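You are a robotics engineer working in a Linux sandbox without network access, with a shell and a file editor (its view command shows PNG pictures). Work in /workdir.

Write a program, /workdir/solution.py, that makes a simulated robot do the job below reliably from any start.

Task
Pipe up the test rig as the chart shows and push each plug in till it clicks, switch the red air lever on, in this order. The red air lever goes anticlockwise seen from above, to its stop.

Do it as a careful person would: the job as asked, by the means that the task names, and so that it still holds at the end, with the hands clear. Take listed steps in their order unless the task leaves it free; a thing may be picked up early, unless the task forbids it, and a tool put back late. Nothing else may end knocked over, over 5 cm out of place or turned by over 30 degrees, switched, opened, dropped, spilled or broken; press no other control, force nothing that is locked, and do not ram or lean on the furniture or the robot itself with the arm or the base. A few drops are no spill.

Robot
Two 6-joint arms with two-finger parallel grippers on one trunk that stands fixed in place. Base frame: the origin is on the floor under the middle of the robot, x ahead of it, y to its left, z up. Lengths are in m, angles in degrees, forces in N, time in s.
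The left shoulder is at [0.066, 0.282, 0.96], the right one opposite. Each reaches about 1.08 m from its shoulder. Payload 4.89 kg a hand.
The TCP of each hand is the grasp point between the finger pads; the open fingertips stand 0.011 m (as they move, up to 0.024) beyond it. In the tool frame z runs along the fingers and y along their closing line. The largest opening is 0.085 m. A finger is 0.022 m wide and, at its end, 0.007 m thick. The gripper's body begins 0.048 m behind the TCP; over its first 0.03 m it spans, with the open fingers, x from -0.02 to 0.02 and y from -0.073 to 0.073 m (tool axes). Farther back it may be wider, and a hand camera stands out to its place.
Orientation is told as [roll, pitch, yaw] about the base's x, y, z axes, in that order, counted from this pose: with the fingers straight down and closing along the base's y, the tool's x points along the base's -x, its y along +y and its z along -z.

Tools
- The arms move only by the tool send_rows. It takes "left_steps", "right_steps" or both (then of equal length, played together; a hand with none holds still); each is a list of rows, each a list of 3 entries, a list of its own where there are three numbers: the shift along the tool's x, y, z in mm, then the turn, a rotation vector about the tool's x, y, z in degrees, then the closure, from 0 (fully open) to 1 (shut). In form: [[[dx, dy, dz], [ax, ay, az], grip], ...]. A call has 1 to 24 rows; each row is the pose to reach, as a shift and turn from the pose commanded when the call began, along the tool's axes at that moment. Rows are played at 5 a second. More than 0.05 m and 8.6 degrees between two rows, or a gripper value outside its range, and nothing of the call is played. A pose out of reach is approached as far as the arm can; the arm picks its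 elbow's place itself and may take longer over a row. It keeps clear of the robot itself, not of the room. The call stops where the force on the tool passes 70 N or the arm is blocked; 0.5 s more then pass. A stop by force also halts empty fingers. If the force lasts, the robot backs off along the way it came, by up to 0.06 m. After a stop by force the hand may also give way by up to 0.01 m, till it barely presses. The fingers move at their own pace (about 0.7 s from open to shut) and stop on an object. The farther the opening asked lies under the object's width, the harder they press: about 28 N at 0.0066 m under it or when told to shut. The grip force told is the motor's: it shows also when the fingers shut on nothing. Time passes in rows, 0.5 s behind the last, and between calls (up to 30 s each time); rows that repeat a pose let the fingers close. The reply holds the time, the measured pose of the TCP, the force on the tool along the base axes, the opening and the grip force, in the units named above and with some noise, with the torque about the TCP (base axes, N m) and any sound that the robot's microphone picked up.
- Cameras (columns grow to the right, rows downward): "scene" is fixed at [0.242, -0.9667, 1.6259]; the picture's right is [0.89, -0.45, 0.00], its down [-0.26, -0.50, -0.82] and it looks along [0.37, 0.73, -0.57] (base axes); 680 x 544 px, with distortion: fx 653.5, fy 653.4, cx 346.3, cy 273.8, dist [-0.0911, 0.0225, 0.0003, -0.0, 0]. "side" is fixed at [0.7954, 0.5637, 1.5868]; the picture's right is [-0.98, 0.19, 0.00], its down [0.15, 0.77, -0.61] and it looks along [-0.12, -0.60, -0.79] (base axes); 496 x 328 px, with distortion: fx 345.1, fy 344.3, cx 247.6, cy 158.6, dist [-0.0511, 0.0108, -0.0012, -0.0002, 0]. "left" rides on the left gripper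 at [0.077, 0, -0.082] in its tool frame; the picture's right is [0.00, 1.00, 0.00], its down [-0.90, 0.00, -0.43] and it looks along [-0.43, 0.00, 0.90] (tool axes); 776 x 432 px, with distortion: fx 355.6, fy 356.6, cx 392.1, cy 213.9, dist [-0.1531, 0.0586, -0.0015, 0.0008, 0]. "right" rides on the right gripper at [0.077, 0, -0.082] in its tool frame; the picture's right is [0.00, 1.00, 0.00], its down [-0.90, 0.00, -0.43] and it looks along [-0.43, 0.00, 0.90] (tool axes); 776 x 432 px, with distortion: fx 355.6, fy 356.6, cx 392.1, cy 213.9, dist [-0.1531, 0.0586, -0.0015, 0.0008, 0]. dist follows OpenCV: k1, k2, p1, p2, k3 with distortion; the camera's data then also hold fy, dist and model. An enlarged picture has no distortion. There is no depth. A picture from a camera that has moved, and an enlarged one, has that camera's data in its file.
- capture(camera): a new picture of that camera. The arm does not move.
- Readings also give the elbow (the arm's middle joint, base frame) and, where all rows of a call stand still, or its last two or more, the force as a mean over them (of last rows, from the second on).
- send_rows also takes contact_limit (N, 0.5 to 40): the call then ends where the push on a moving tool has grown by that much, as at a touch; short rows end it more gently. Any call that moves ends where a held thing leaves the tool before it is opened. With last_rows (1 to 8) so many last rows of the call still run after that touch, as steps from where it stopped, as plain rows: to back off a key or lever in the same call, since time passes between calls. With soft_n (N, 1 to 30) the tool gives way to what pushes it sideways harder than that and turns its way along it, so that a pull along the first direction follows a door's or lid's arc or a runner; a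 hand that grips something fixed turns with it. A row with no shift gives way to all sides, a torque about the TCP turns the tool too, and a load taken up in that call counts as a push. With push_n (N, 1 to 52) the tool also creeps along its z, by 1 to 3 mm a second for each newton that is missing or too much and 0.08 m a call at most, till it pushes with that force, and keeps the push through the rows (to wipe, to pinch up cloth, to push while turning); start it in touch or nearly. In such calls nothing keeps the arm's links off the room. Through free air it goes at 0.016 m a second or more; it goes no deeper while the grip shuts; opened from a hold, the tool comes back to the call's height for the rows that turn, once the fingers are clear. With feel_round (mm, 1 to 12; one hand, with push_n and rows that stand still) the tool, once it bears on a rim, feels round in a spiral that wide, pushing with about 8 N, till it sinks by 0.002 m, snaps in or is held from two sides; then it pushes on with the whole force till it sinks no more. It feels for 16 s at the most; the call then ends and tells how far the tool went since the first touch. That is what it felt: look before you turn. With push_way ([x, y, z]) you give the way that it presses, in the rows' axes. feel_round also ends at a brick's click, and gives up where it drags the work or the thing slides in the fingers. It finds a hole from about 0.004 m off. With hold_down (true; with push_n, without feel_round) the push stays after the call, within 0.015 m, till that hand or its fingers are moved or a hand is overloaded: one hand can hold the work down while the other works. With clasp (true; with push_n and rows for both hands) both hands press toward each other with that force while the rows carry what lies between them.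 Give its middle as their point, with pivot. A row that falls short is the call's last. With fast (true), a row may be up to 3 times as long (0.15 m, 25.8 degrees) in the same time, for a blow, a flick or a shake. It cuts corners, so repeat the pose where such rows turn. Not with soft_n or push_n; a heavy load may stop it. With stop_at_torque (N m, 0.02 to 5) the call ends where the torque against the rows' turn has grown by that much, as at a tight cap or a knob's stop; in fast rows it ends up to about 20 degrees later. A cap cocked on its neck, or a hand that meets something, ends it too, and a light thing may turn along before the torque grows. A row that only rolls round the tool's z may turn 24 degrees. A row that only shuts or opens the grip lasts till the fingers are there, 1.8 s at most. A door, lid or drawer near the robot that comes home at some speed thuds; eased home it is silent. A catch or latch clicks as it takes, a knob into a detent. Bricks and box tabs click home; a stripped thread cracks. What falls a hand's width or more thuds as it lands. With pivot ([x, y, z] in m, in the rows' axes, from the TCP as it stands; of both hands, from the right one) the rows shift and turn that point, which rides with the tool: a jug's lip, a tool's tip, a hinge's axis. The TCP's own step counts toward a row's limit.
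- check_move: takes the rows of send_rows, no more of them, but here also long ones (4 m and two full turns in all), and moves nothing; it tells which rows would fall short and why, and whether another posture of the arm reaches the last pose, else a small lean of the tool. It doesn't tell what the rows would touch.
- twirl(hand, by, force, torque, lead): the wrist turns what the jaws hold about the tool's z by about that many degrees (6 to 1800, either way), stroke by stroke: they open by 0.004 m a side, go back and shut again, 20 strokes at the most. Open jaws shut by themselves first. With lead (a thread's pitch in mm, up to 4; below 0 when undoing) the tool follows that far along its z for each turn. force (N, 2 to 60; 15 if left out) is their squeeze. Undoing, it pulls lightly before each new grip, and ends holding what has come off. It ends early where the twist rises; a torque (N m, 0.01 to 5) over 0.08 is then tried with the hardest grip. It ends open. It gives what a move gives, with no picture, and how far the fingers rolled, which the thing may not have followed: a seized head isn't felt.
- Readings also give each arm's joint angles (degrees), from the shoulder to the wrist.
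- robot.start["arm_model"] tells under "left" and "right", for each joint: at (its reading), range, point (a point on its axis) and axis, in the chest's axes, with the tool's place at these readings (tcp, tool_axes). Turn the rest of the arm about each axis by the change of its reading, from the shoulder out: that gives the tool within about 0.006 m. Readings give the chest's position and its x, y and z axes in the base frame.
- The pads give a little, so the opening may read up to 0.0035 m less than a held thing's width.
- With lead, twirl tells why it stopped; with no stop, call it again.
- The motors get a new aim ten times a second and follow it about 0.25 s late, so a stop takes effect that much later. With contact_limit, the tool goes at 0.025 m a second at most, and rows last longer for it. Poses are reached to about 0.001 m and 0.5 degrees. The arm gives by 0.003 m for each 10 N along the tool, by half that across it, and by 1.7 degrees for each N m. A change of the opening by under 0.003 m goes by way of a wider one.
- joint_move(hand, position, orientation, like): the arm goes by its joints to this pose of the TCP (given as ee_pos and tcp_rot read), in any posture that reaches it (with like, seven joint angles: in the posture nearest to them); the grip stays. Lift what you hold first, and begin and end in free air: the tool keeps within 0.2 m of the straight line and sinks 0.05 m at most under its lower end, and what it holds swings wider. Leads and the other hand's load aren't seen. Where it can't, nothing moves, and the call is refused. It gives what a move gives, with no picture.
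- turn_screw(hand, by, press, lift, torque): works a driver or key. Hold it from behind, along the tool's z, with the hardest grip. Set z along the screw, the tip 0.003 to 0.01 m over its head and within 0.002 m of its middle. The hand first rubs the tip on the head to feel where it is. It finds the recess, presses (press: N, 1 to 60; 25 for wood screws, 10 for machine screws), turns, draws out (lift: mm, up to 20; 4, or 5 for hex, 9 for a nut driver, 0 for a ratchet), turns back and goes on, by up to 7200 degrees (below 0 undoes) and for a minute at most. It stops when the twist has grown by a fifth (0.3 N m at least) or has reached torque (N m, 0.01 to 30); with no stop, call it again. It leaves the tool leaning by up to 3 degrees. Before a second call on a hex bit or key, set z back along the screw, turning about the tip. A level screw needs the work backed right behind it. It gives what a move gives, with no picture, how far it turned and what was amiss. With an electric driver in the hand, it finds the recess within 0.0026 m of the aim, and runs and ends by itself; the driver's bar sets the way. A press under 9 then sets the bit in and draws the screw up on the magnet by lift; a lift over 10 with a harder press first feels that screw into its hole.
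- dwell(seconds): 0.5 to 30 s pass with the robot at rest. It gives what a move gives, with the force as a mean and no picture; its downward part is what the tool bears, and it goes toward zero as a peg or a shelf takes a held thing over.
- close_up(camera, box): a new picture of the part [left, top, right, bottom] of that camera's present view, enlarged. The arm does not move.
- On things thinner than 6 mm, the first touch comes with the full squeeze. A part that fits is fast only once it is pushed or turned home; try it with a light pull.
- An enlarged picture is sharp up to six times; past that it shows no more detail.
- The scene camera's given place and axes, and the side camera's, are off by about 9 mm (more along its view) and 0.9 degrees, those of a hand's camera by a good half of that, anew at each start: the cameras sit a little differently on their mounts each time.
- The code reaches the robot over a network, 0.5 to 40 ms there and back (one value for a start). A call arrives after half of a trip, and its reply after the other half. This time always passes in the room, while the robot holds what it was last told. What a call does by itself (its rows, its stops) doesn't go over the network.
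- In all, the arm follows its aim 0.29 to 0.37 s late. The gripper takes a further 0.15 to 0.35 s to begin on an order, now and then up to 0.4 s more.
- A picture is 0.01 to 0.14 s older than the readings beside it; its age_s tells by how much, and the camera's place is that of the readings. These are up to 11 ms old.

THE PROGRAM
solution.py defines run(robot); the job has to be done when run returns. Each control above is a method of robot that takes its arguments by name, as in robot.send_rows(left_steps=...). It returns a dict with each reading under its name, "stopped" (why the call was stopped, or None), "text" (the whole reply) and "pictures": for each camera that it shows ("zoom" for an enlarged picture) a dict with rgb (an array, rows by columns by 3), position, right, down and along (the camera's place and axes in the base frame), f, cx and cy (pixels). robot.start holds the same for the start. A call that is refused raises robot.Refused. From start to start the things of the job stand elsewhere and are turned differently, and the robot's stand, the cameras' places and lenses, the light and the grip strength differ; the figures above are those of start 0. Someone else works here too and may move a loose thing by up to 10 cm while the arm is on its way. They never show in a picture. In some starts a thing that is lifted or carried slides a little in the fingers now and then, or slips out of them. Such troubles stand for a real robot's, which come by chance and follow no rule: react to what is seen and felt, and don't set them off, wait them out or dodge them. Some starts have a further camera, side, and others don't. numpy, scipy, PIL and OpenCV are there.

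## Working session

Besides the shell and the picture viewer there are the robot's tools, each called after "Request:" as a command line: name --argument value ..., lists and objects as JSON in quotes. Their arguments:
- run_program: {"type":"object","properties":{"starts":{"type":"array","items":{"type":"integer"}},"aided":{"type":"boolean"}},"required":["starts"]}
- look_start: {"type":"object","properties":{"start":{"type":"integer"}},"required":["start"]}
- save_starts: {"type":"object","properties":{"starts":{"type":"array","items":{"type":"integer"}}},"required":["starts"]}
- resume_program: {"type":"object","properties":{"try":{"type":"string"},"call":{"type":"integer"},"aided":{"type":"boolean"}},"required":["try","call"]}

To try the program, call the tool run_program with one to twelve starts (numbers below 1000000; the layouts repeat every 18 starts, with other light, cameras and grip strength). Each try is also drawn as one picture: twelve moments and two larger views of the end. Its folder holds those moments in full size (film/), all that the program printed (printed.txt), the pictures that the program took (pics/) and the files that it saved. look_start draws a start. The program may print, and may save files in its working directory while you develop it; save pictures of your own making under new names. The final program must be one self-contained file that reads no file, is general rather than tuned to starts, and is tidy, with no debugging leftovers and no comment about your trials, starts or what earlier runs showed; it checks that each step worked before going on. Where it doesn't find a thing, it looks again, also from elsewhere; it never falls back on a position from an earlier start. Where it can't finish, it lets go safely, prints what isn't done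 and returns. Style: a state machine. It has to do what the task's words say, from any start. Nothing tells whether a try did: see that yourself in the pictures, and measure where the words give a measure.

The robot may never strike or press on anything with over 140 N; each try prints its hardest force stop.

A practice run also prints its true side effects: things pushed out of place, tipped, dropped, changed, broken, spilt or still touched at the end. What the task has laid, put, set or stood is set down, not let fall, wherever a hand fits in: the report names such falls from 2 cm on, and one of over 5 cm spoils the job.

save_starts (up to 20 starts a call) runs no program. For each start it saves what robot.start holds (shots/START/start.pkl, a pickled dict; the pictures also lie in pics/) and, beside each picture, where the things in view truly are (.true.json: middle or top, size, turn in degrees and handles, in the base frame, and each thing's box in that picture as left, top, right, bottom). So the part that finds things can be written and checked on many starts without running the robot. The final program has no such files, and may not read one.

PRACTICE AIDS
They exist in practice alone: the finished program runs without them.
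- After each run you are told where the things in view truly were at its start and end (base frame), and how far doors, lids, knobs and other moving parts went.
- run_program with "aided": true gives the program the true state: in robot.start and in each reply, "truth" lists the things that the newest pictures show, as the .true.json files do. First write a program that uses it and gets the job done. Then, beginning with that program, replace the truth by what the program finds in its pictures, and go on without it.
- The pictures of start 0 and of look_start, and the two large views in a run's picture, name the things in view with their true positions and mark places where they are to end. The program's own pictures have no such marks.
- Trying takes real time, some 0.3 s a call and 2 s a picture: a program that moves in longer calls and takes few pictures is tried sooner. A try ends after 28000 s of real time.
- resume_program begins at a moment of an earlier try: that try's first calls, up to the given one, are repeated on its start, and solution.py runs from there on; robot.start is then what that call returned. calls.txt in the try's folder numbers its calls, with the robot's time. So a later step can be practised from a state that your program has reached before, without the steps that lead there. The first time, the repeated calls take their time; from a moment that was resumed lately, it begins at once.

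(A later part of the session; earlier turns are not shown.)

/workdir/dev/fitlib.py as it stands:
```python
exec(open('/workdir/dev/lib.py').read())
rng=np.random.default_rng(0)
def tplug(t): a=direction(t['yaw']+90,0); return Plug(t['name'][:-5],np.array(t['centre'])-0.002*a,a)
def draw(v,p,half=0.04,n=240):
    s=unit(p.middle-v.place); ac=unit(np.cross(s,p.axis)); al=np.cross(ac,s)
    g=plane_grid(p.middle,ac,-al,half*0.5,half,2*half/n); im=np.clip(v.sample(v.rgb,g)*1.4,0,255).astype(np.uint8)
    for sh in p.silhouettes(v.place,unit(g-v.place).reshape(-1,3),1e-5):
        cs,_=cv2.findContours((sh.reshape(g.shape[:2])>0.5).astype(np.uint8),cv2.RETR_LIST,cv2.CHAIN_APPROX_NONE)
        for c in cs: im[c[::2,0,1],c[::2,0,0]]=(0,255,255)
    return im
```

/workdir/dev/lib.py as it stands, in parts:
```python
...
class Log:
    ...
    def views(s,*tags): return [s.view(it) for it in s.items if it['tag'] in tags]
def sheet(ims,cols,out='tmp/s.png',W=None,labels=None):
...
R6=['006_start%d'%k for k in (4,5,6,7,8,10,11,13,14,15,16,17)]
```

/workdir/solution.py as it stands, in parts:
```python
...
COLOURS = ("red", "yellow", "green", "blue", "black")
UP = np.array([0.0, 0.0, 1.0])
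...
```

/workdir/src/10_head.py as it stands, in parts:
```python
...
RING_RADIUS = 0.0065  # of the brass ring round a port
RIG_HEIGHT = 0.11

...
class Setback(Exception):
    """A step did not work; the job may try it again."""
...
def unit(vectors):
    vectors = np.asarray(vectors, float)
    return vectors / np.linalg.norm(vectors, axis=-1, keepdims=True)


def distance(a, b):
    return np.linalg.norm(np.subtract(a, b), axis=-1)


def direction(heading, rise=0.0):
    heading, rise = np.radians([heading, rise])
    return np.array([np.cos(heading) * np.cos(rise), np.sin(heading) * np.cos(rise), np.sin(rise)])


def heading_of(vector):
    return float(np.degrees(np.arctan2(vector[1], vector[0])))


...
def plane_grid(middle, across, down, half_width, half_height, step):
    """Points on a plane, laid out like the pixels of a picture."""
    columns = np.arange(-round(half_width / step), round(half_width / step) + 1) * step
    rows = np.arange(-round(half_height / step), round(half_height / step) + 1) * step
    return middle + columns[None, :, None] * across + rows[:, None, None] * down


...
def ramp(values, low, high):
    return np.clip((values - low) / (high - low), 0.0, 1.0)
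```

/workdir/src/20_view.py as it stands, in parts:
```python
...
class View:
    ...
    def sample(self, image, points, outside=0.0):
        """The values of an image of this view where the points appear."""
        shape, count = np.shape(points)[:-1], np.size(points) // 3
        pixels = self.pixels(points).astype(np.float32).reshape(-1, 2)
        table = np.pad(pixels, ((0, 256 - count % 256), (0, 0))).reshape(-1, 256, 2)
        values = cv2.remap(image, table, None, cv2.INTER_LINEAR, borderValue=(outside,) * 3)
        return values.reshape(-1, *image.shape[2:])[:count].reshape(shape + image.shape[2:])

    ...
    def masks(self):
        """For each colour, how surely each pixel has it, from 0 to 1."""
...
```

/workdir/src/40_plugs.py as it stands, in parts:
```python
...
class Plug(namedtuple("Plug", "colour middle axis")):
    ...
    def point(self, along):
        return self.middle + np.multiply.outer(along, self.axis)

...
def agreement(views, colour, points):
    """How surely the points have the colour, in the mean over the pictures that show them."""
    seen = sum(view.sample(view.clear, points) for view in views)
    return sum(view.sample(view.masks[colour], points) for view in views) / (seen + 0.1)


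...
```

View /workdir/tmp/s.png

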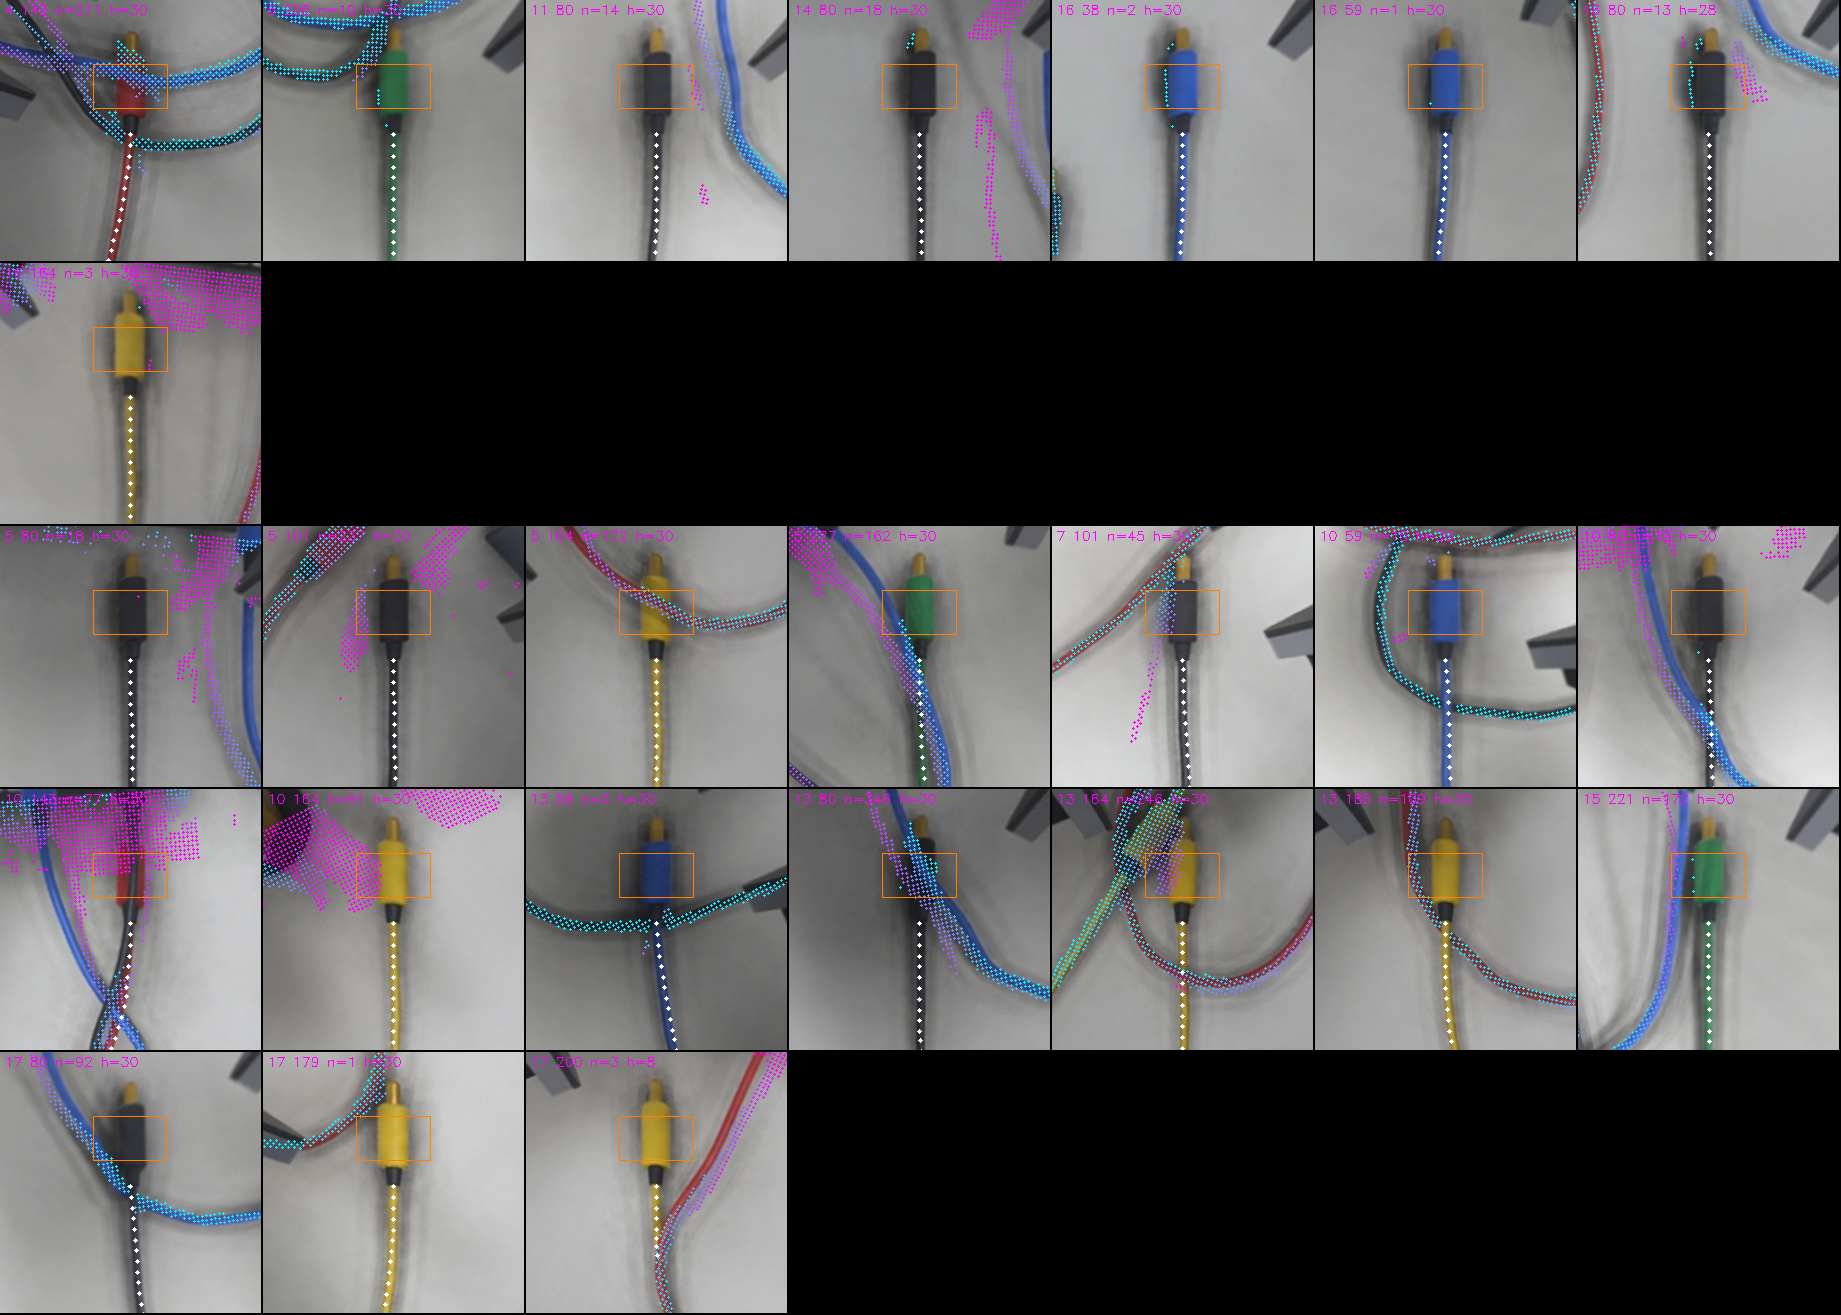

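```bash
cd /workdir && cat > src/50_chart.py <<'E'
# ---------------------------------------------------------------- the chart

Word = namedtuple("Word", "ink aspect")


def bar_ends(mask):
    """The left and right end of the longest level bar in a mask, or None."""
    bars = cv2.morphologyEx((mask > 0.5).astype(np.uint8), cv2.MORPH_OPEN, np.ones((3, 61), np.uint8))
    labels, _ = ndimage.label(bars)
    found = []
    for label, (_, columns) in enumerate(ndimage.find_objects(labels), 1):
        y, x = np.nonzero(labels == label)
        line = np.polyfit(x, y, 1)
        ends = np.array([columns.start, columns.stop - 1])
        if np.std(y - np.polyval(line, x)) < np.ptp(x) / 40:
            found.append(np.c_[ends, np.polyval(line, ends)])
    return sorted(found, key=lambda ends: ends[0, 0] - ends[1, 0])


def chart_rows(view, rig):
    """Finds the chart by its five coloured bars.

    Returns their colours from the top down, and a function that gives the points of a field of the
    chart, counted in bar lengths from the bars' left ends and in rows from the first bar.
    """
    step = 0.0006
    grid = plane_grid(rig.point(0.18, 0, 0.13), -rig.along, -direction(rig.heading, 70), 0.4, 0.16, step)
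    bars = {colour: bar_ends(view.sample(view.masks[colour], grid)) for colour in COLOURS}
    if not all(bars.values()):
        raise Setback("the chart's bars are not all in sight")
    usual = np.median([bars[colour][0][:, 0] for colour in HUES], axis=0)
    bars = {colour: min(found, key=lambda ends: np.abs(ends[:, 0] - usual).sum()) for colour, found in bars.items()}
    colours = sorted(COLOURS, key=lambda colour: bars[colour][:, 1].mean())
    corners = np.array([(end, row) for row in range(len(colours)) for end in (0, 1)], np.float32)
    warp, fits = cv2.findHomography(corners, np.vstack([bars[colour] for colour in colours]), cv2.RANSAC, 5.0)
    if warp is None or fits.sum() < len(corners) - 2:
        raise Setback("the chart's bars do not line up")

    def field(left, right, top, bottom):
        box = np.array([[left, top], [right, top], [left, bottom], [right, bottom]])
        a, b, c, d = cv2.perspectiveTransform(box[None], warp)[0]
        x = np.linspace(0, 1, round(2 * distance(a, b)))[None, :, None]
        y = np.linspace(0, 1, round(2 * distance(a, c)))[:, None, None]
        pixels = (a + x * (b - a)) * (1 - y) + (c + x * (d - c)) * y
        return grid[0, 0] + pixels @ np.array([grid[0, 1] - grid[0, 0], grid[1, 0] - grid[0, 0]])

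    return colours, field


def last_word(view, points):
    """The last word that is written on an upright field of points."""
    grey = view.sample(view.rgb.mean(2), points)
    ink = np.abs(grey - np.median(grey))
    ink /= np.percentile(ink, 97) + 1e-6
    labels, _ = ndimage.label(ink > 0.5)
    rim = np.concatenate([labels[0], labels[-1], labels[:, 0], labels[:, -1]])
    letters = [label for label, (rows, _) in enumerate(ndimage.find_objects(labels), 1)
               if label not in rim and rows.stop - rows.start > len(ink) / 6]
    if not letters:
        return None
    written = np.isin(labels, letters)
    rows, columns = np.flatnonzero(written.any(1)), np.flatnonzero(written.any(0))
    spaces = np.flatnonzero(np.diff(columns) > 0.5 * len(rows))
    first = columns[spaces[-1] + 1] if len(spaces) else columns[0]
    word = np.minimum(ink, 1)[rows[0]:rows[-1] + 1, first:columns[-1] + 1]
    small = ndimage.gaussian_filter(cv2.resize(word, (72, 20), interpolation=cv2.INTER_AREA), 1.0)
    return Word(unit((small - small.mean()).ravel()), word.shape[1] / word.shape[0])


def word_likeness(first, second):
    if first is None or second is None:
        return 0.0
    return first.ink @ second.ink - 0.5 * abs(np.log(first.aspect / second.aspect))


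def read_chart(chart_view, label_views, rig):
    """For each colour, the numbers of the two ports whose labels its row of the chart names."""
    colours, field = chart_rows(chart_view, rig)
    names = [last_word(chart_view, field(left, right, row - 0.56, row + 0.22))
             for row in range(len(colours)) for left, right in ((-0.235, -0.015), (1.02, 2.04))]
    likenesses = np.zeros((len(names), len(rig.ports)))
    for number, port in enumerate(rig.ports):
        half_width = min(0.025, np.sort(distance(rig.ports, port))[1] / 2)
        points = plane_grid(port + 0.018 * UP, -rig.along, -UP, half_width, 0.009, 0.0002)
        for view in label_views:
            label = last_word(view, points)
            likenesses[:, number] = np.maximum(likenesses[:, number], [word_likeness(name, label) for name in names])
    rows, ports = optimize.linear_sum_assignment(likenesses, maximize=True)
    if np.sort(likenesses[rows, ports])[1] < 0.7:
        raise Setback("the chart's names do not match the ports' labels")
    return {colour: sorted(pair) for colour, pair in zip(colours, ports.reshape(-1, 2).tolist())}


E
cat > tmp/a.py <<'E'
exec(open('/workdir/dev/fitlib.py').read())
_l=optimize.linear_sum_assignment
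def spy(M,maximize):
    r,c=_l(M,maximize=maximize); N=M.copy(); N[r,c]=0; print('   ',np.round(M[r,c],2),round(N.max(),2)); return r,c
optimize.linear_sum_assignment=spy
ims=[]
for run in R6:
    L=Log(run); cv=L.views('chart'); lv=L.views('label')
    for v in cv:
        try:
            t=time.time(); print(run,read_chart(v,lv,L.rig),round(time.time()-t,1))
        except Setback as e: print(run,e)
    ims.append(cv[0].rgb[::-1,::-1])
sheet(ims,4,W=480)
E
python tmp/a.py
```

```text
    [0.   0.97 0.   0.91 0.   0.8  0.   0.87 0.   0.88] 0.23
006_start4 the chart's names do not match the ports' labels
    [0.   0.97 0.   0.97 0.   0.96 0.   0.96 0.   0.95] 0.21
006_start4 the chart's names do not match the ports' labels
    [0.   0.97 0.   0.96 0.   0.75 0.   0.86 0.   0.93] 0.21
006_start5 the chart's names do not match the ports' labels
    [0.   0.97 0.   0.98 0.   0.92 0.   0.94 0.   0.96] 0.21
006_start5 the chart's names do not match the ports' labels
    [0.   0.96 0.   0.96 0.   0.76 0.   0.75 0.   0.86] 0.22
006_start6 the chart's names do not match the ports' labels
    [0.   0.92 0.   0.97 0.   0.95 0.   0.97 0.   0.93] 0.21
006_start6 the chart's names do not match the ports' labels
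    [0.   0.94 0.   0.94 0.   0.74 0.   0.86 0.   0.89] 0.24
006_start7 the chart's names do not match the ports' labels
    [0.   0.95 0.   0.97 0.   0.94 0.   0.97 0.   0.95] 0.21
006_start7 the chart's names do not match the ports' labels
    [0.   0.94 0.   0.96 0.   0.8  0.   0.9  0.   0.9 ] 0.24
006_start8 the chart's names do not match the ports' labels
    [0.   0.96 0.   0.97 0.   0.93 0.   0.96 0.   0.96] 0.22
006_start8 the chart's names do not match the ports' labels
    [0.   0.94 0.   0.96 0.   0.77 0.   0.84 0.   0.5 ] 0.18
006_start10 the chart's names do not match the ports' labels
    [0.   0.   0.   0.   0.   0.16 0.   0.   0.   0.12] 0.12
006_start10 the chart's names do not match the ports' labels
    [0.   0.92 0.   0.92 0.   0.46 0.   0.74 0.   0.8 ] 0.25
006_start11 the chart's names do not match the ports' labels
    [0.   0.94 0.   0.93 0.   0.74 0.   0.87 0.   0.85] 0.22
006_start11 the chart's names do not match the ports' labels
    [0.   0.95 0.   0.98 0.   0.73 0.   0.89 0.   0.92] 0.23
006_start13 the chart's names do not match the ports' labels
    [0.   0.98 0.   0.98 0.   0.95 0.   0.95 0.   0.94] 0.21
006_start13 the chart's names do not match the ports' labels
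    [0.   0.96 0.   0.97 0.   0.67 0.   0.82 0.   0.  ] 0.21
006_start14 the chart's names do not match the ports' labels
    [0.   0.97 0.   0.96 0.   0.96 0.   0.93 0.   0.2 ] 0.17
006_start14 the chart's names do not match the ports' labels
    [0.   0.92 0.   0.94 0.   0.62 0.   0.73 0.   0.79] 0.24
006_start15 the chart's names do not match the ports' labels
    [0.   0.95 0.   0.94 0.   0.87 0.   0.9  0.   0.9 ] 0.19
006_start15 the chart's names do not match the ports' labels
    [0.   0.96 0.   0.97 0.   0.72 0.   0.84 0.   0.84] 0.29
006_start16 the chart's names do not match the ports' labels
    [0.   0.9  0.   0.96 0.   0.95 0.   0.93 0.   0.9 ] 0.24
006_start16 the chart's names do not match the ports' labels
    [0.   0.94 0.   0.93 0.   0.62 0.   0.61 0.   0.84] 0.21
006_start17 the chart's names do not match the ports' labels
    [0.   0.17 0.   0.   0.   0.   0.   0.   0.   0.08] 0.17
006_start17 the chart's names do not match the ports' labels
```

View /workdir/tmp/s.png

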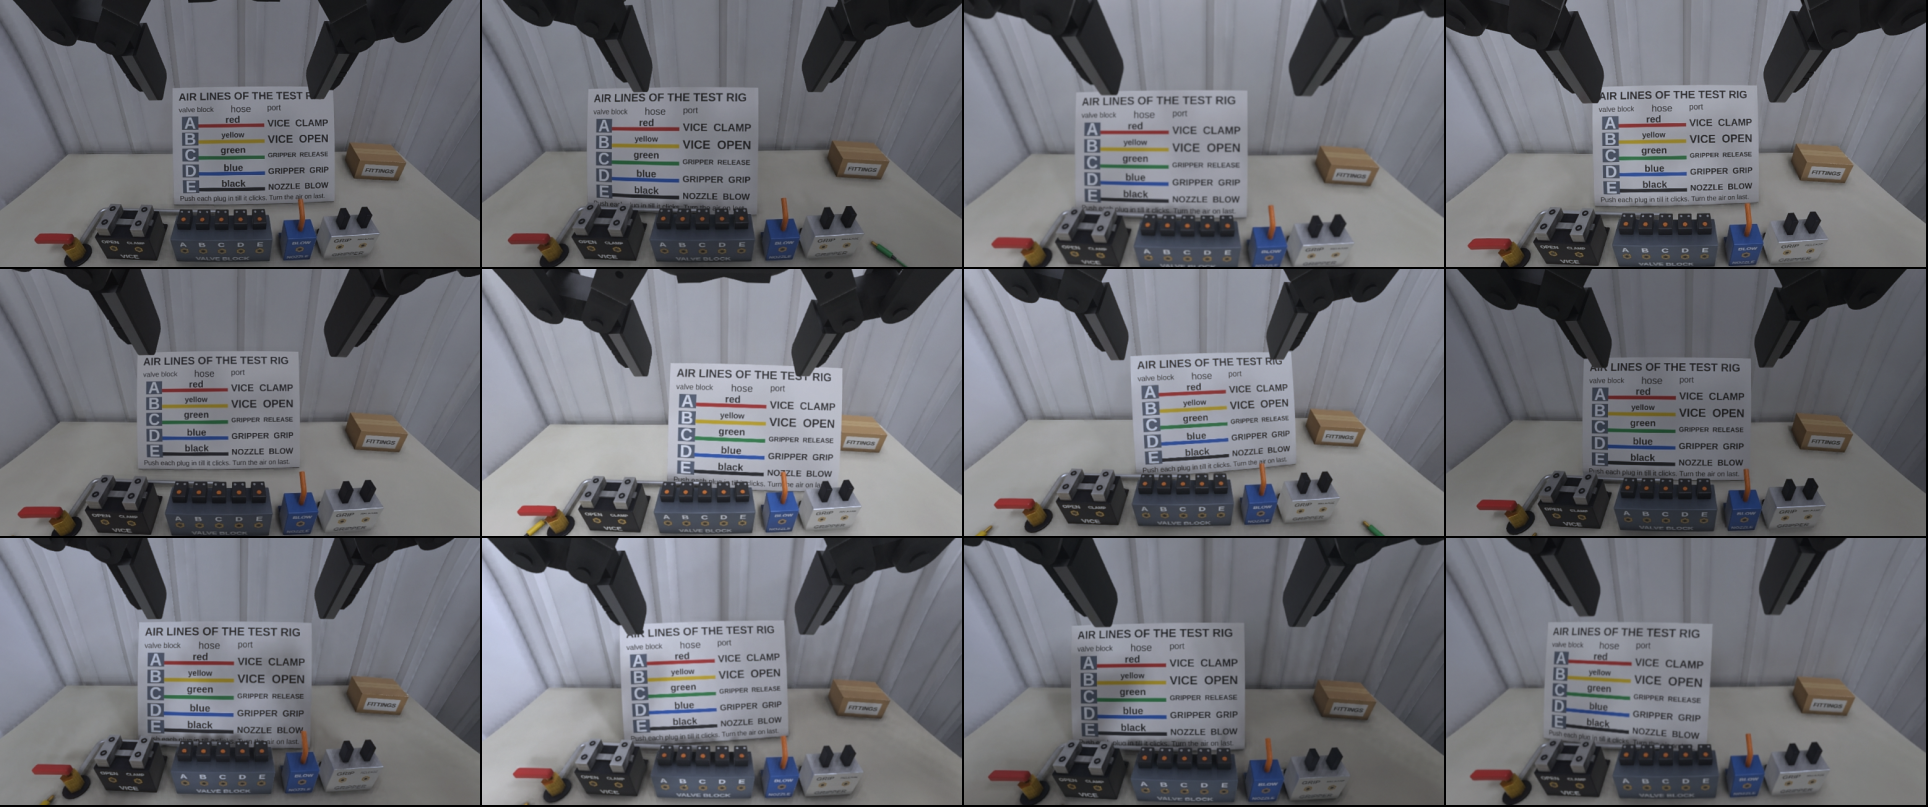

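```bash
cd /workdir && cat > tmp/a.py <<'E'
exec(open('/workdir/dev/fitlib.py').read())
ims=[]
for run in [R6[k] for k in (0,5,6,8,11)]:
    L=Log(run); cv=L.views('chart'); lv=L.views('label')
    for v in cv:
        cols,field=chart_rows(v,L.rig)
        im=v.sample(v.rgb,field(-0.4,2.2,-1,4.6)); im=cv2.resize(np.clip(im*1.3,0,255).astype(np.uint8),(520,280))
        for r in range(5):
            for l,rr in ((-0.235,-0.015),(1.02,2.04)): cv2.rectangle(im,(int((l+.4)*200),int((r-.56+1)*50)),(int((rr+.4)*200),int((r+.22+1)*50)),(255,0,255))
        ims.append(im)
sheet(ims,4,W=460)
E
python tmp/a.py
```

```text
(no output)
```

View /workdir/tmp/s.png

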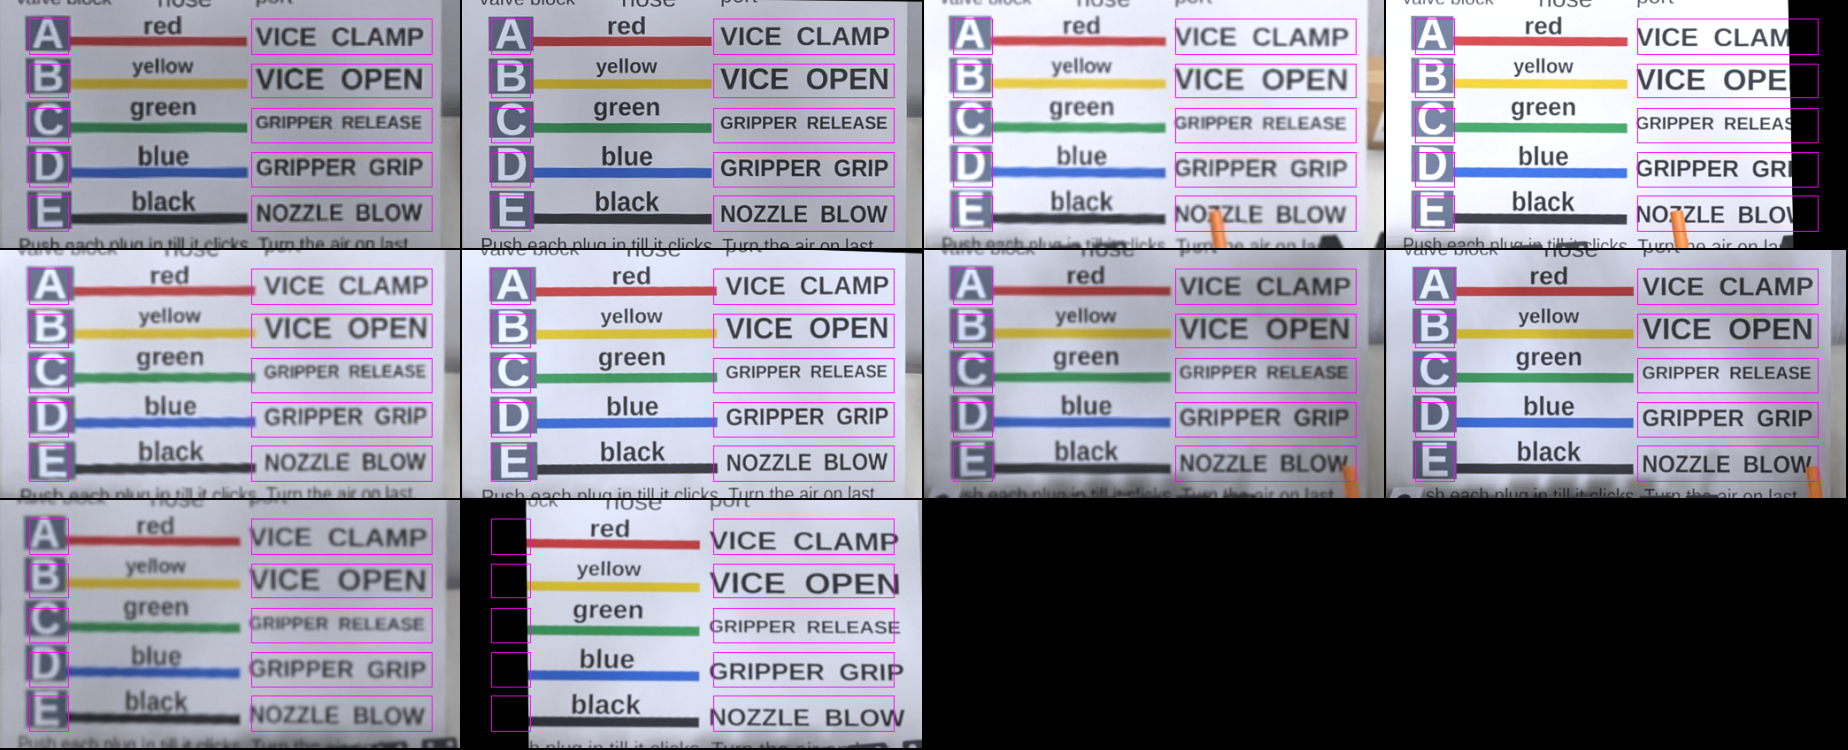

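```bash
cd /workdir && python - <<'E'
s=open('src/50_chart.py').read()
a=s.index('def bar_ends'); b=s.index('def chart_rows')
s=s[:a]+'''def bar_ends(mask):
    """The left and right ends of the thin, nearly level bars in a mask, the longest first."""
    labels, count = ndimage.label(cv2.morphologyEx(np.uint8(mask > 0.5), cv2.MORPH_OPEN, np.ones((3, 61))))
    columns, found = np.arange(mask.shape[1]), []
    for label in range(1, count + 1):
        y, x = np.nonzero(labels == label)
        rows = np.polyval(np.polyfit(x, y, 1), columns)
        runs, _ = ndimage.label(ndimage.map_coordinates(mask, [rows, columns], order=1) > 0.5)
        ends = np.flatnonzero(runs == runs[round(x.mean())])[[0, -1]]
        if np.std(y - rows[x]) < np.ptp(x) / 40:
            found.append(np.c_[ends, rows[ends]])
    return sorted(found, key=lambda ends: ends[0, 0] - ends[1, 0])


'''+s[b:]
s=s.replace("cv2.RANSAC, 5.0","cv2.RANSAC, 3.0")
s=s.replace('''def last_word(view, points):
    """The last word that is written on an upright field of points."""
    grey = view.sample(view.rgb.mean(2), points)
    ink = np.abs(grey - np.median(grey))
    ink /= np.percentile(ink, 97) + 1e-6
''','''def last_word(view, points, light):
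    """The last word that is written, in light or in dark letters, on an upright field of points."""
    grey = view.sample(view.rgb.mean(2), points) * (1 if light else -1)
    ground, letter = np.percentile(grey, [25, 96])
    ink = ramp(grey, ground, letter + 1e-3)
''').replace("np.minimum(ink, 1)[rows","ink[rows")
s=s.replace('''    names = [last_word(chart_view, field(left, right, row - 0.56, row + 0.22))
             for row in range(len(colours)) for left, right in ((-0.235, -0.015), (1.02, 2.04))]
''','''    names = []
    for row in range(len(colours)):
        names.append(last_word(chart_view, field(-0.25, 0.0, row - 0.68, row + 0.32), light=True))
        names.append(last_word(chart_view, field(1.02, 2.04, row - 0.56, row + 0.26), light=False))
''').replace('''        for view in label_views:
            label = last_word(view, points)
''','''        for view, light in itertools.product(label_views, (True, False)):
            label = last_word(view, points, light)
''')
open('src/50_chart.py','w').write(s)
E
cat > tmp/a.py <<'E'
exec(open('/workdir/dev/fitlib.py').read())
_l=optimize.linear_sum_assignment
def spy(M,maximize):
    r,c=_l(M,maximize=maximize); N=M.copy(); N[r,c]=0; print('   ',np.round(M[r,c],2),round(N.max(),2),c,end=' '); return r,c
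optimize.linear_sum_assignment=spy
for run in R6:
    L=Log(run); cv=L.views('chart'); lv=L.views('label')
    for v in cv:
        try: read_chart(v,lv,L.rig); print(run[4:],'ok')
        except Setback as e: print(run[4:],e)
E
python tmp/a.py
```

```text
    [0.07 0.96 0.   0.9  0.   0.73 0.3  0.86 0.   0.88] 0.24 [7 8 3 9 5 0 6 1 4 2] start4 the chart's names do not match the ports' labels
    [0.05 0.98 0.   0.97 0.   0.93 0.31 0.95 0.   0.95] 0.21 [5 8 3 9 7 0 6 1 4 2] start4 the chart's names do not match the ports' labels
    [0.13 0.98 0.   0.97 0.   0.76 0.   0.86 0.08 0.93] 0.26 [3 8 4 9 7 0 5 1 6 2] start5 the chart's names do not match the ports' labels
    [0.   0.97 0.   0.98 0.   0.97 0.   0.94 0.   0.96] 0.21 [3 8 5 9 7 0 4 1 6 2] start5 the chart's names do not match the ports' labels
    [0.   0.96 0.   0.95 0.   0.75 0.   0.71 0.   0.85] 0.25 [3 8 5 9 4 0 7 1 6 2] start6 the chart's names do not match the ports' labels
    [0.   0.94 0.   0.98 0.   0.97 0.   0.96 0.   0.94] 0.2 [3 8 5 9 7 0 4 1 6 2] start6 the chart's names do not match the ports' labels
    [0.   0.95 0.   0.93 0.   0.71 0.11 0.83 0.   0.85] 0.23 [4 8 3 9 7 0 5 1 6 2] start7 the chart's names do not match the ports' labels
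    [0.   0.94 0.   0.96 0.   0.93 0.1  0.94 0.   0.94] 0.2 [4 8 3 9 7 0 5 1 6 2] start7 the chart's names do not match the ports' labels
    [0.   0.96 0.   0.97 0.   0.71 0.   0.87 0.   0.88] 0.24 [4 8 3 9 5 0 7 1 6 2] start8 the chart's names do not match the ports' labels
    [0.   0.96 0.   0.96 0.   0.94 0.   0.97 0.   0.96] 0.23 [4 8 3 9 7 0 5 1 6 2] start8 the chart's names do not match the ports' labels
    [0.44 0.96 0.   0.97 0.   0.79 0.   0.8  0.   0.87] 0.2 [7 8 4 9 6 0 3 1 5 2] start10 the chart's names do not match the ports' labels
    [0.43 0.   0.   0.06 0.18 0.13 0.   0.1  0.   0.16] 0.2 [7 5 3 1 9 8 4 0 6 2] start10 the chart's names do not match the ports' labels
    [0.24 0.94 0.   0.91 0.   0.56 0.   0.72 0.   0.79] 0.28 [7 8 6 9 3 0 4 1 5 2] start11 the chart's names do not match the ports' labels
    [0.21 0.94 0.   0.94 0.   0.85 0.   0.87 0.   0.85] 0.22 [7 8 6 9 3 0 4 1 5 2] start11 the chart's names do not match the ports' labels
    [0.04 0.95 0.   0.97 0.   0.74 0.35 0.88 0.   0.92] 0.26 [6 8 5 9 3 0 7 1 4 2] start13 the chart's names do not match the ports' labels
    [0.   0.98 0.   0.99 0.   0.98 0.36 0.97 0.   0.95] 0.28 [6 8 3 9 4 0 7 1 5 2] start13 the chart's names do not match the ports' labels
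    [0.   0.94 0.   0.96 0.34 0.45 0.   0.75 0.   0.  ] 0.23 [5 8 3 9 2 0 4 1 6 7] start14 the chart's names do not match the ports' labels
    [0.   0.96 0.   0.98 0.35 0.92 0.   0.94 0.   0.  ] 0.18 [5 8 3 9 2 0 4 1 6 7] start14 the chart's names do not match the ports' labels
    [0.   0.94 0.   0.92 0.57 0.56 0.   0.63 0.   0.75] 0.26 [7 8 4 9 5 0 3 1 6 2] start15 the chart's names do not match the ports' labels
    [0.26 0.95 0.   0.94 0.57 0.86 0.   0.9  0.   0.87] 0.43 [7 8 6 9 5 0 3 1 4 2] start15 the chart's names do not match the ports' labels
    [0.   0.96 0.   0.96 0.   0.63 0.   0.76 0.   0.73] 0.28 [5 8 3 9 6 0 4 1 7 2] start16 the chart's names do not match the ports' labels
    [0.   0.93 0.   0.97 0.   0.97 0.   0.94 0.   0.88] 0.25 [7 8 3 9 5 0 4 1 6 2] start16 the chart's names do not match the ports' labels
    [0.   0.93 0.   0.92 0.   0.54 0.   0.59 0.   0.8 ] 0.24 [3 8 5 9 4 0 7 1 6 2] start17 the chart's names do not match the ports' labels
    [0.   0.19 0.   0.   0.   0.   0.   0.   0.   0.  ] 0.14 [0 2 3 9 4 5 6 7 8 1] start17 the chart's names do not match the ports' labels
```

```bash
cd /workdir && cat > tmp/a.py <<'E'
exec(open('/workdir/dev/fitlib.py').read())
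ims=[]
for run in [R6[k] for k in (0,6,8)]:
    L=Log(run); v=L.views('chart')[1]; lv=L.views('label'); rig=L.rig
    cols,field=chart_rows(v,L.rig)
    for r in range(5): ims.append(v.sample(v.rgb,field(-0.25,0,r-.68,r+.32))*1.3)
    for port in rig.ports[7:2:-1]:
        ims.append(lv[int(port[1]<rig.middle[1])].sample(lv[int(port[1]<rig.middle[1])].rgb,plane_grid(port + 0.018 * UP, -rig.along, -UP, 0.018, 0.009, 0.0002))*1.3)
sheet(ims,10)
E
python tmp/a.py
```

```text
(no output)
```

View /workdir/tmp/s.png

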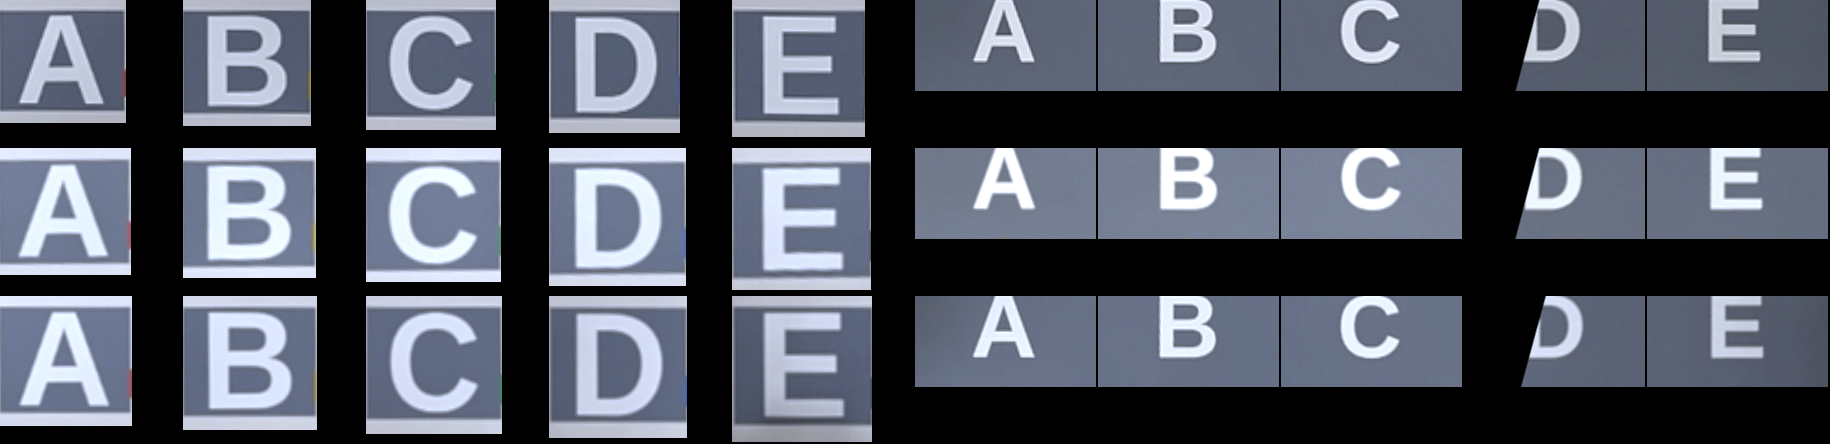

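```bash
cd /workdir && sed -i 's/port + 0.018 \* UP, -rig.along, -UP, half_width, 0.009, 0.0002/port + 0.021 * UP, -rig.along, -UP, half_width, 0.01, 0.0002/; s/ndimage.label(ink > 0.5)/ndimage.label(ink > 0.55)/' src/50_chart.py && cat > tmp/a.py <<'E'
exec(open('/workdir/dev/fitlib.py').read())
_l=optimize.linear_sum_assignment
def spy(M,maximize):
    r,c=_l(M,maximize=maximize); N=M.copy(); N[r,c]=0; print('   ',np.round(M[r,c],2),round(N.max(),2),c,end=' '); return r,c
optimize.linear_sum_assignment=spy
for run in R6:
    L=Log(run); cv=L.views('chart'); lv=L.views('label')
    for v in cv[1:]:
        try: read_chart(v,lv,L.rig); print(run[4:],'ok')
        except Setback as e: print(run[4:],e)
E
python tmp/a.py
```

```text
    [0.98 0.98 0.98 0.97 0.98 0.98 0.27 0.95 0.96 0.95] 0.65 [7 8 6 9 5 0 4 1 3 2] start4 ok
    [0.   0.98 0.   0.98 0.   0.97 0.   0.94 0.   0.94] 0.2 [3 8 5 9 7 0 4 1 6 2] start5 the chart's names do not match the ports' labels
    [0.   0.95 0.   0.98 0.   0.95 0.   0.96 0.   0.93] 0.2 [3 8 5 9 7 0 4 1 6 2] start6 the chart's names do not match the ports' labels
    [0.98 0.94 0.95 0.96 0.98 0.93 0.22 0.94 0.97 0.93] 0.61 [7 8 6 9 5 0 4 1 3 2] start7 ok
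    [0.98 0.94 0.96 0.96 0.98 0.93 0.3  0.96 0.96 0.96] 0.64 [7 8 6 9 5 0 4 1 3 2] start8 ok
    [0.97 0.   0.96 0.09 0.97 0.12 0.21 0.   0.95 0.11] 0.65 [7 9 6 1 5 8 4 0 3 2] start10 the chart's names do not match the ports' labels
    [0.98 0.91 0.98 0.92 0.98 0.83 0.26 0.87 0.95 0.85] 0.65 [7 8 6 9 5 0 4 1 3 2] start11 ok
    [0.97 0.97 0.98 0.99 0.94 0.98 0.21 0.94 0.94 0.95] 0.64 [7 8 6 9 5 0 4 1 3 2] start13 ok
    [0.98 0.94 0.94 0.97 0.96 0.92 0.2  0.92 0.93 0.2 ] 0.62 [7 8 6 9 5 0 4 1 3 2] start14 the chart's names do not match the ports' labels
    [0.97 0.95 0.97 0.95 0.99 0.86 0.27 0.89 0.97 0.93] 0.65 [7 8 6 9 5 0 4 1 3 2] start15 ok
    [0.   0.92 0.   0.97 0.   0.97 0.   0.94 0.   0.9 ] 0.26 [3 8 5 9 7 0 4 1 6 2] start16 the chart's names do not match the ports' labels
    [0.   0.19 0.   0.1  0.   0.   0.   0.   0.   0.13] 0.16 [0 2 1 9 3 4 5 8 7 6] start17 the chart's names do not match the ports' labels
```

```bash
cd /workdir && cat > tmp/a.py <<'E'
exec(open('/workdir/dev/fitlib.py').read())
ims=[]
for run in [R6[k] for k in (1,2,10)]:
    L=Log(run); v=L.views('chart')[1]; lv=L.views('label'); rig=L.rig
    cols,field=chart_rows(v,L.rig)
    for r in range(5): ims.append(v.sample(v.rgb,field(-0.25,0,r-.68,r+.32))*1.3)
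    for port in rig.ports[7:2:-1]:
        ims.append(lv[int(port[1]<rig.middle[1])].sample(lv[int(port[1]<rig.middle[1])].rgb,plane_grid(port + 0.021 * UP, -rig.along, -UP, 0.018, 0.01, 0.0002))*1.3)
sheet(ims,10)
E
python tmp/a.py
```

```text
(no output)
```

View /workdir/tmp/s.png

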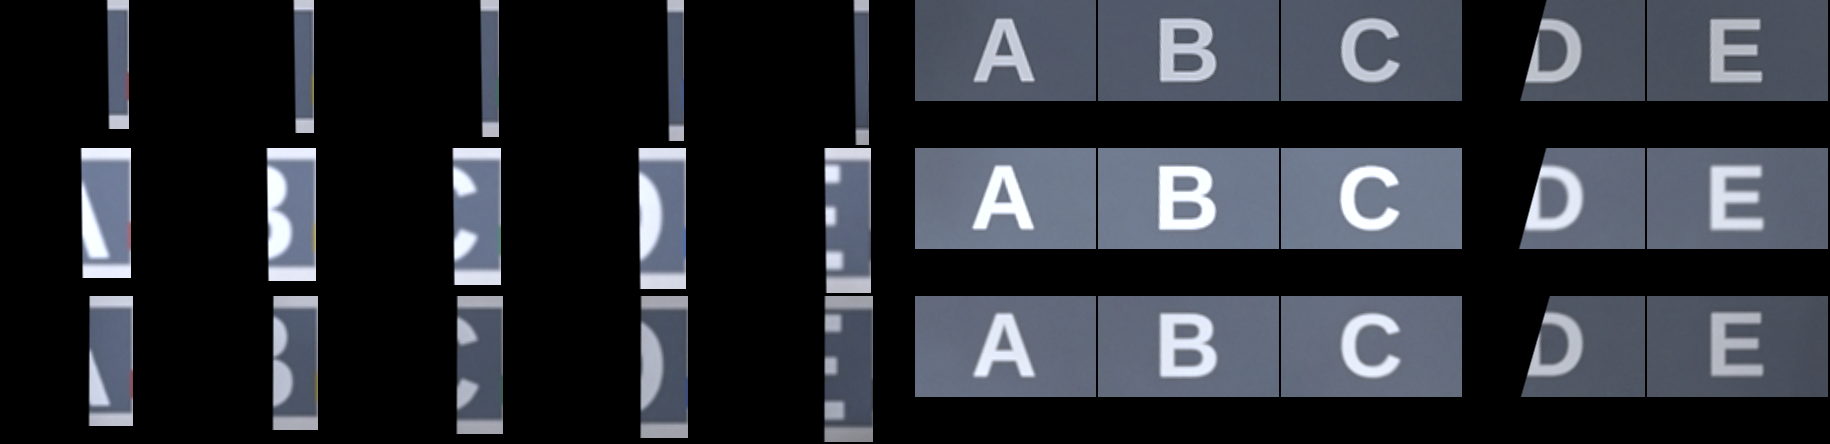

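```bash
cd /workdir && cat > src/55_lever.py <<'E'
# ---------------------------------------------------------------- the air lever

Lever = namedtuple("Lever", "pivot heading length")


def find_lever(views, rig):
    """The red handle that two pictures both show over the bench, or None."""
    step, best = 0.0015, np.empty((0, 3))
    level = plane_grid(rig.origin, rig.along, rig.inward, rig.half_length + 0.25, 0.12, step)
    for height in np.arange(0.04, 0.085, 0.002):
        grid = level + height * UP
        red = np.min([view.sample(view.masks["red"], grid) for view in views], axis=0) > 0.5
        labels, count = ndimage.label(ndimage.binary_opening(red, np.ones((6, 6))))
        best = max([best, *(grid[labels == label] for label in range(1, count + 1))], key=len)
    if len(best) < 100:
        return None
    axis = np.linalg.svd(best - best.mean(0), full_matrices=False)[2][0]
    ends = best.mean(0) + np.outer(np.percentile((best - best.mean(0)) @ axis, [1, 99]), axis)
    hubs = ends + np.outer([HANDLE_OVERHANG, -HANDLE_OVERHANG], axis)
    brass = agreement(views, "yellow", hubs[:, None] - np.outer([0.015, 0.02, 0.025, 0.03], UP)).mean(1)
    pivot, far_end = hubs[brass.argmax()], ends[1 - brass.argmax()]
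    if brass.max() < 0.4 or distance(pivot, far_end) < 0.04:
        return None
    return Lever(pivot, heading_of(far_end - pivot), distance(pivot, far_end))


E
sed -i 's/^RIG_HEIGHT = 0.11/RIG_HEIGHT = 0.11\nHANDLE_OVERHANG = 0.008  # of the lever'"'"'s handle beyond its pivot/' src/10_head.py
cat > tmp/a.py <<'E'
exec(open('/workdir/dev/fitlib.py').read())
ims=[]
for run in R6:
    L=Log(run); rig=L.rig; vs=[v for v in L.views('first','cal') if v.hand=='left']
    tr=[t for v in vs for t in v.truth if 'lever' in t['name']][:1]
    if run==R6[0]: print(tr); ims=[v.rgb[::-1,::-1] for v in vs[:6]]
    for pair in ((0,4),(0,3),(3,4)):
        t=time.time(); l=find_lever([vs[k] for k in pair],rig)
        print(run[4:] if pair==(0,4) else '', l and (np.round((l.pivot-[0.88,rig.ports[-1][1]+0.094,0.798])*1000,1).tolist(),round(l.heading,1),round(float(l.length),3)),end='')
    print(round(time.time()-t,1))
sheet(ims,3,W=560)
E
python tmp/a.py; grep -h -i -A12 lever runs/003_start0/printed.txt | head -40
```

```text
[{'name': 'red air lever', 'centre': [0.88, 0.296, 0.798], 'handles': [[0.88, 0.312, 0.798]], 'moves': 'turns', 'axis': [0.0, 0.0, 1.0], 'pivot': [0.88, 0.27, 0.79], 'now': 0.0, 'shut_open': [0.0, 90.0]}]
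start4 ([4.2, 0.4, -5.6], 87.1, 0.066) None None0.5
start5 ([3.1, -0.6, -5.6], 87.4, 0.063) None None0.5
start6 ([-0.5, -1.5, 0.6], 88.0, 0.064) None None0.4
start7 ([2.5, -0.5, -3.4], 86.4, 0.065) None None0.5
start8 ([-1.0, -1.6, 0.6], 85.6, 0.064) None None0.5
start10 ([2.4, -0.4, -3.5], 85.9, 0.065) None None0.5
start11 ([-0.3, -2.2, 0.7], 85.9, 0.066) None None0.5
start13 ([-3.5, -1.9, 2.4], 86.5, 0.064) None None0.4
start14 ([-1.0, -1.4, 0.2], 86.5, 0.065) None None0.6
start15 ([2.8, -0.8, -3.3], 87.2, 0.068) None None0.6
start16 ([1.0, -0.4, -2.3], 87.1, 0.062) None None0.4
start17 ([2.3, -1.1, -1.6], 87.1, 0.064) None None0.5
```

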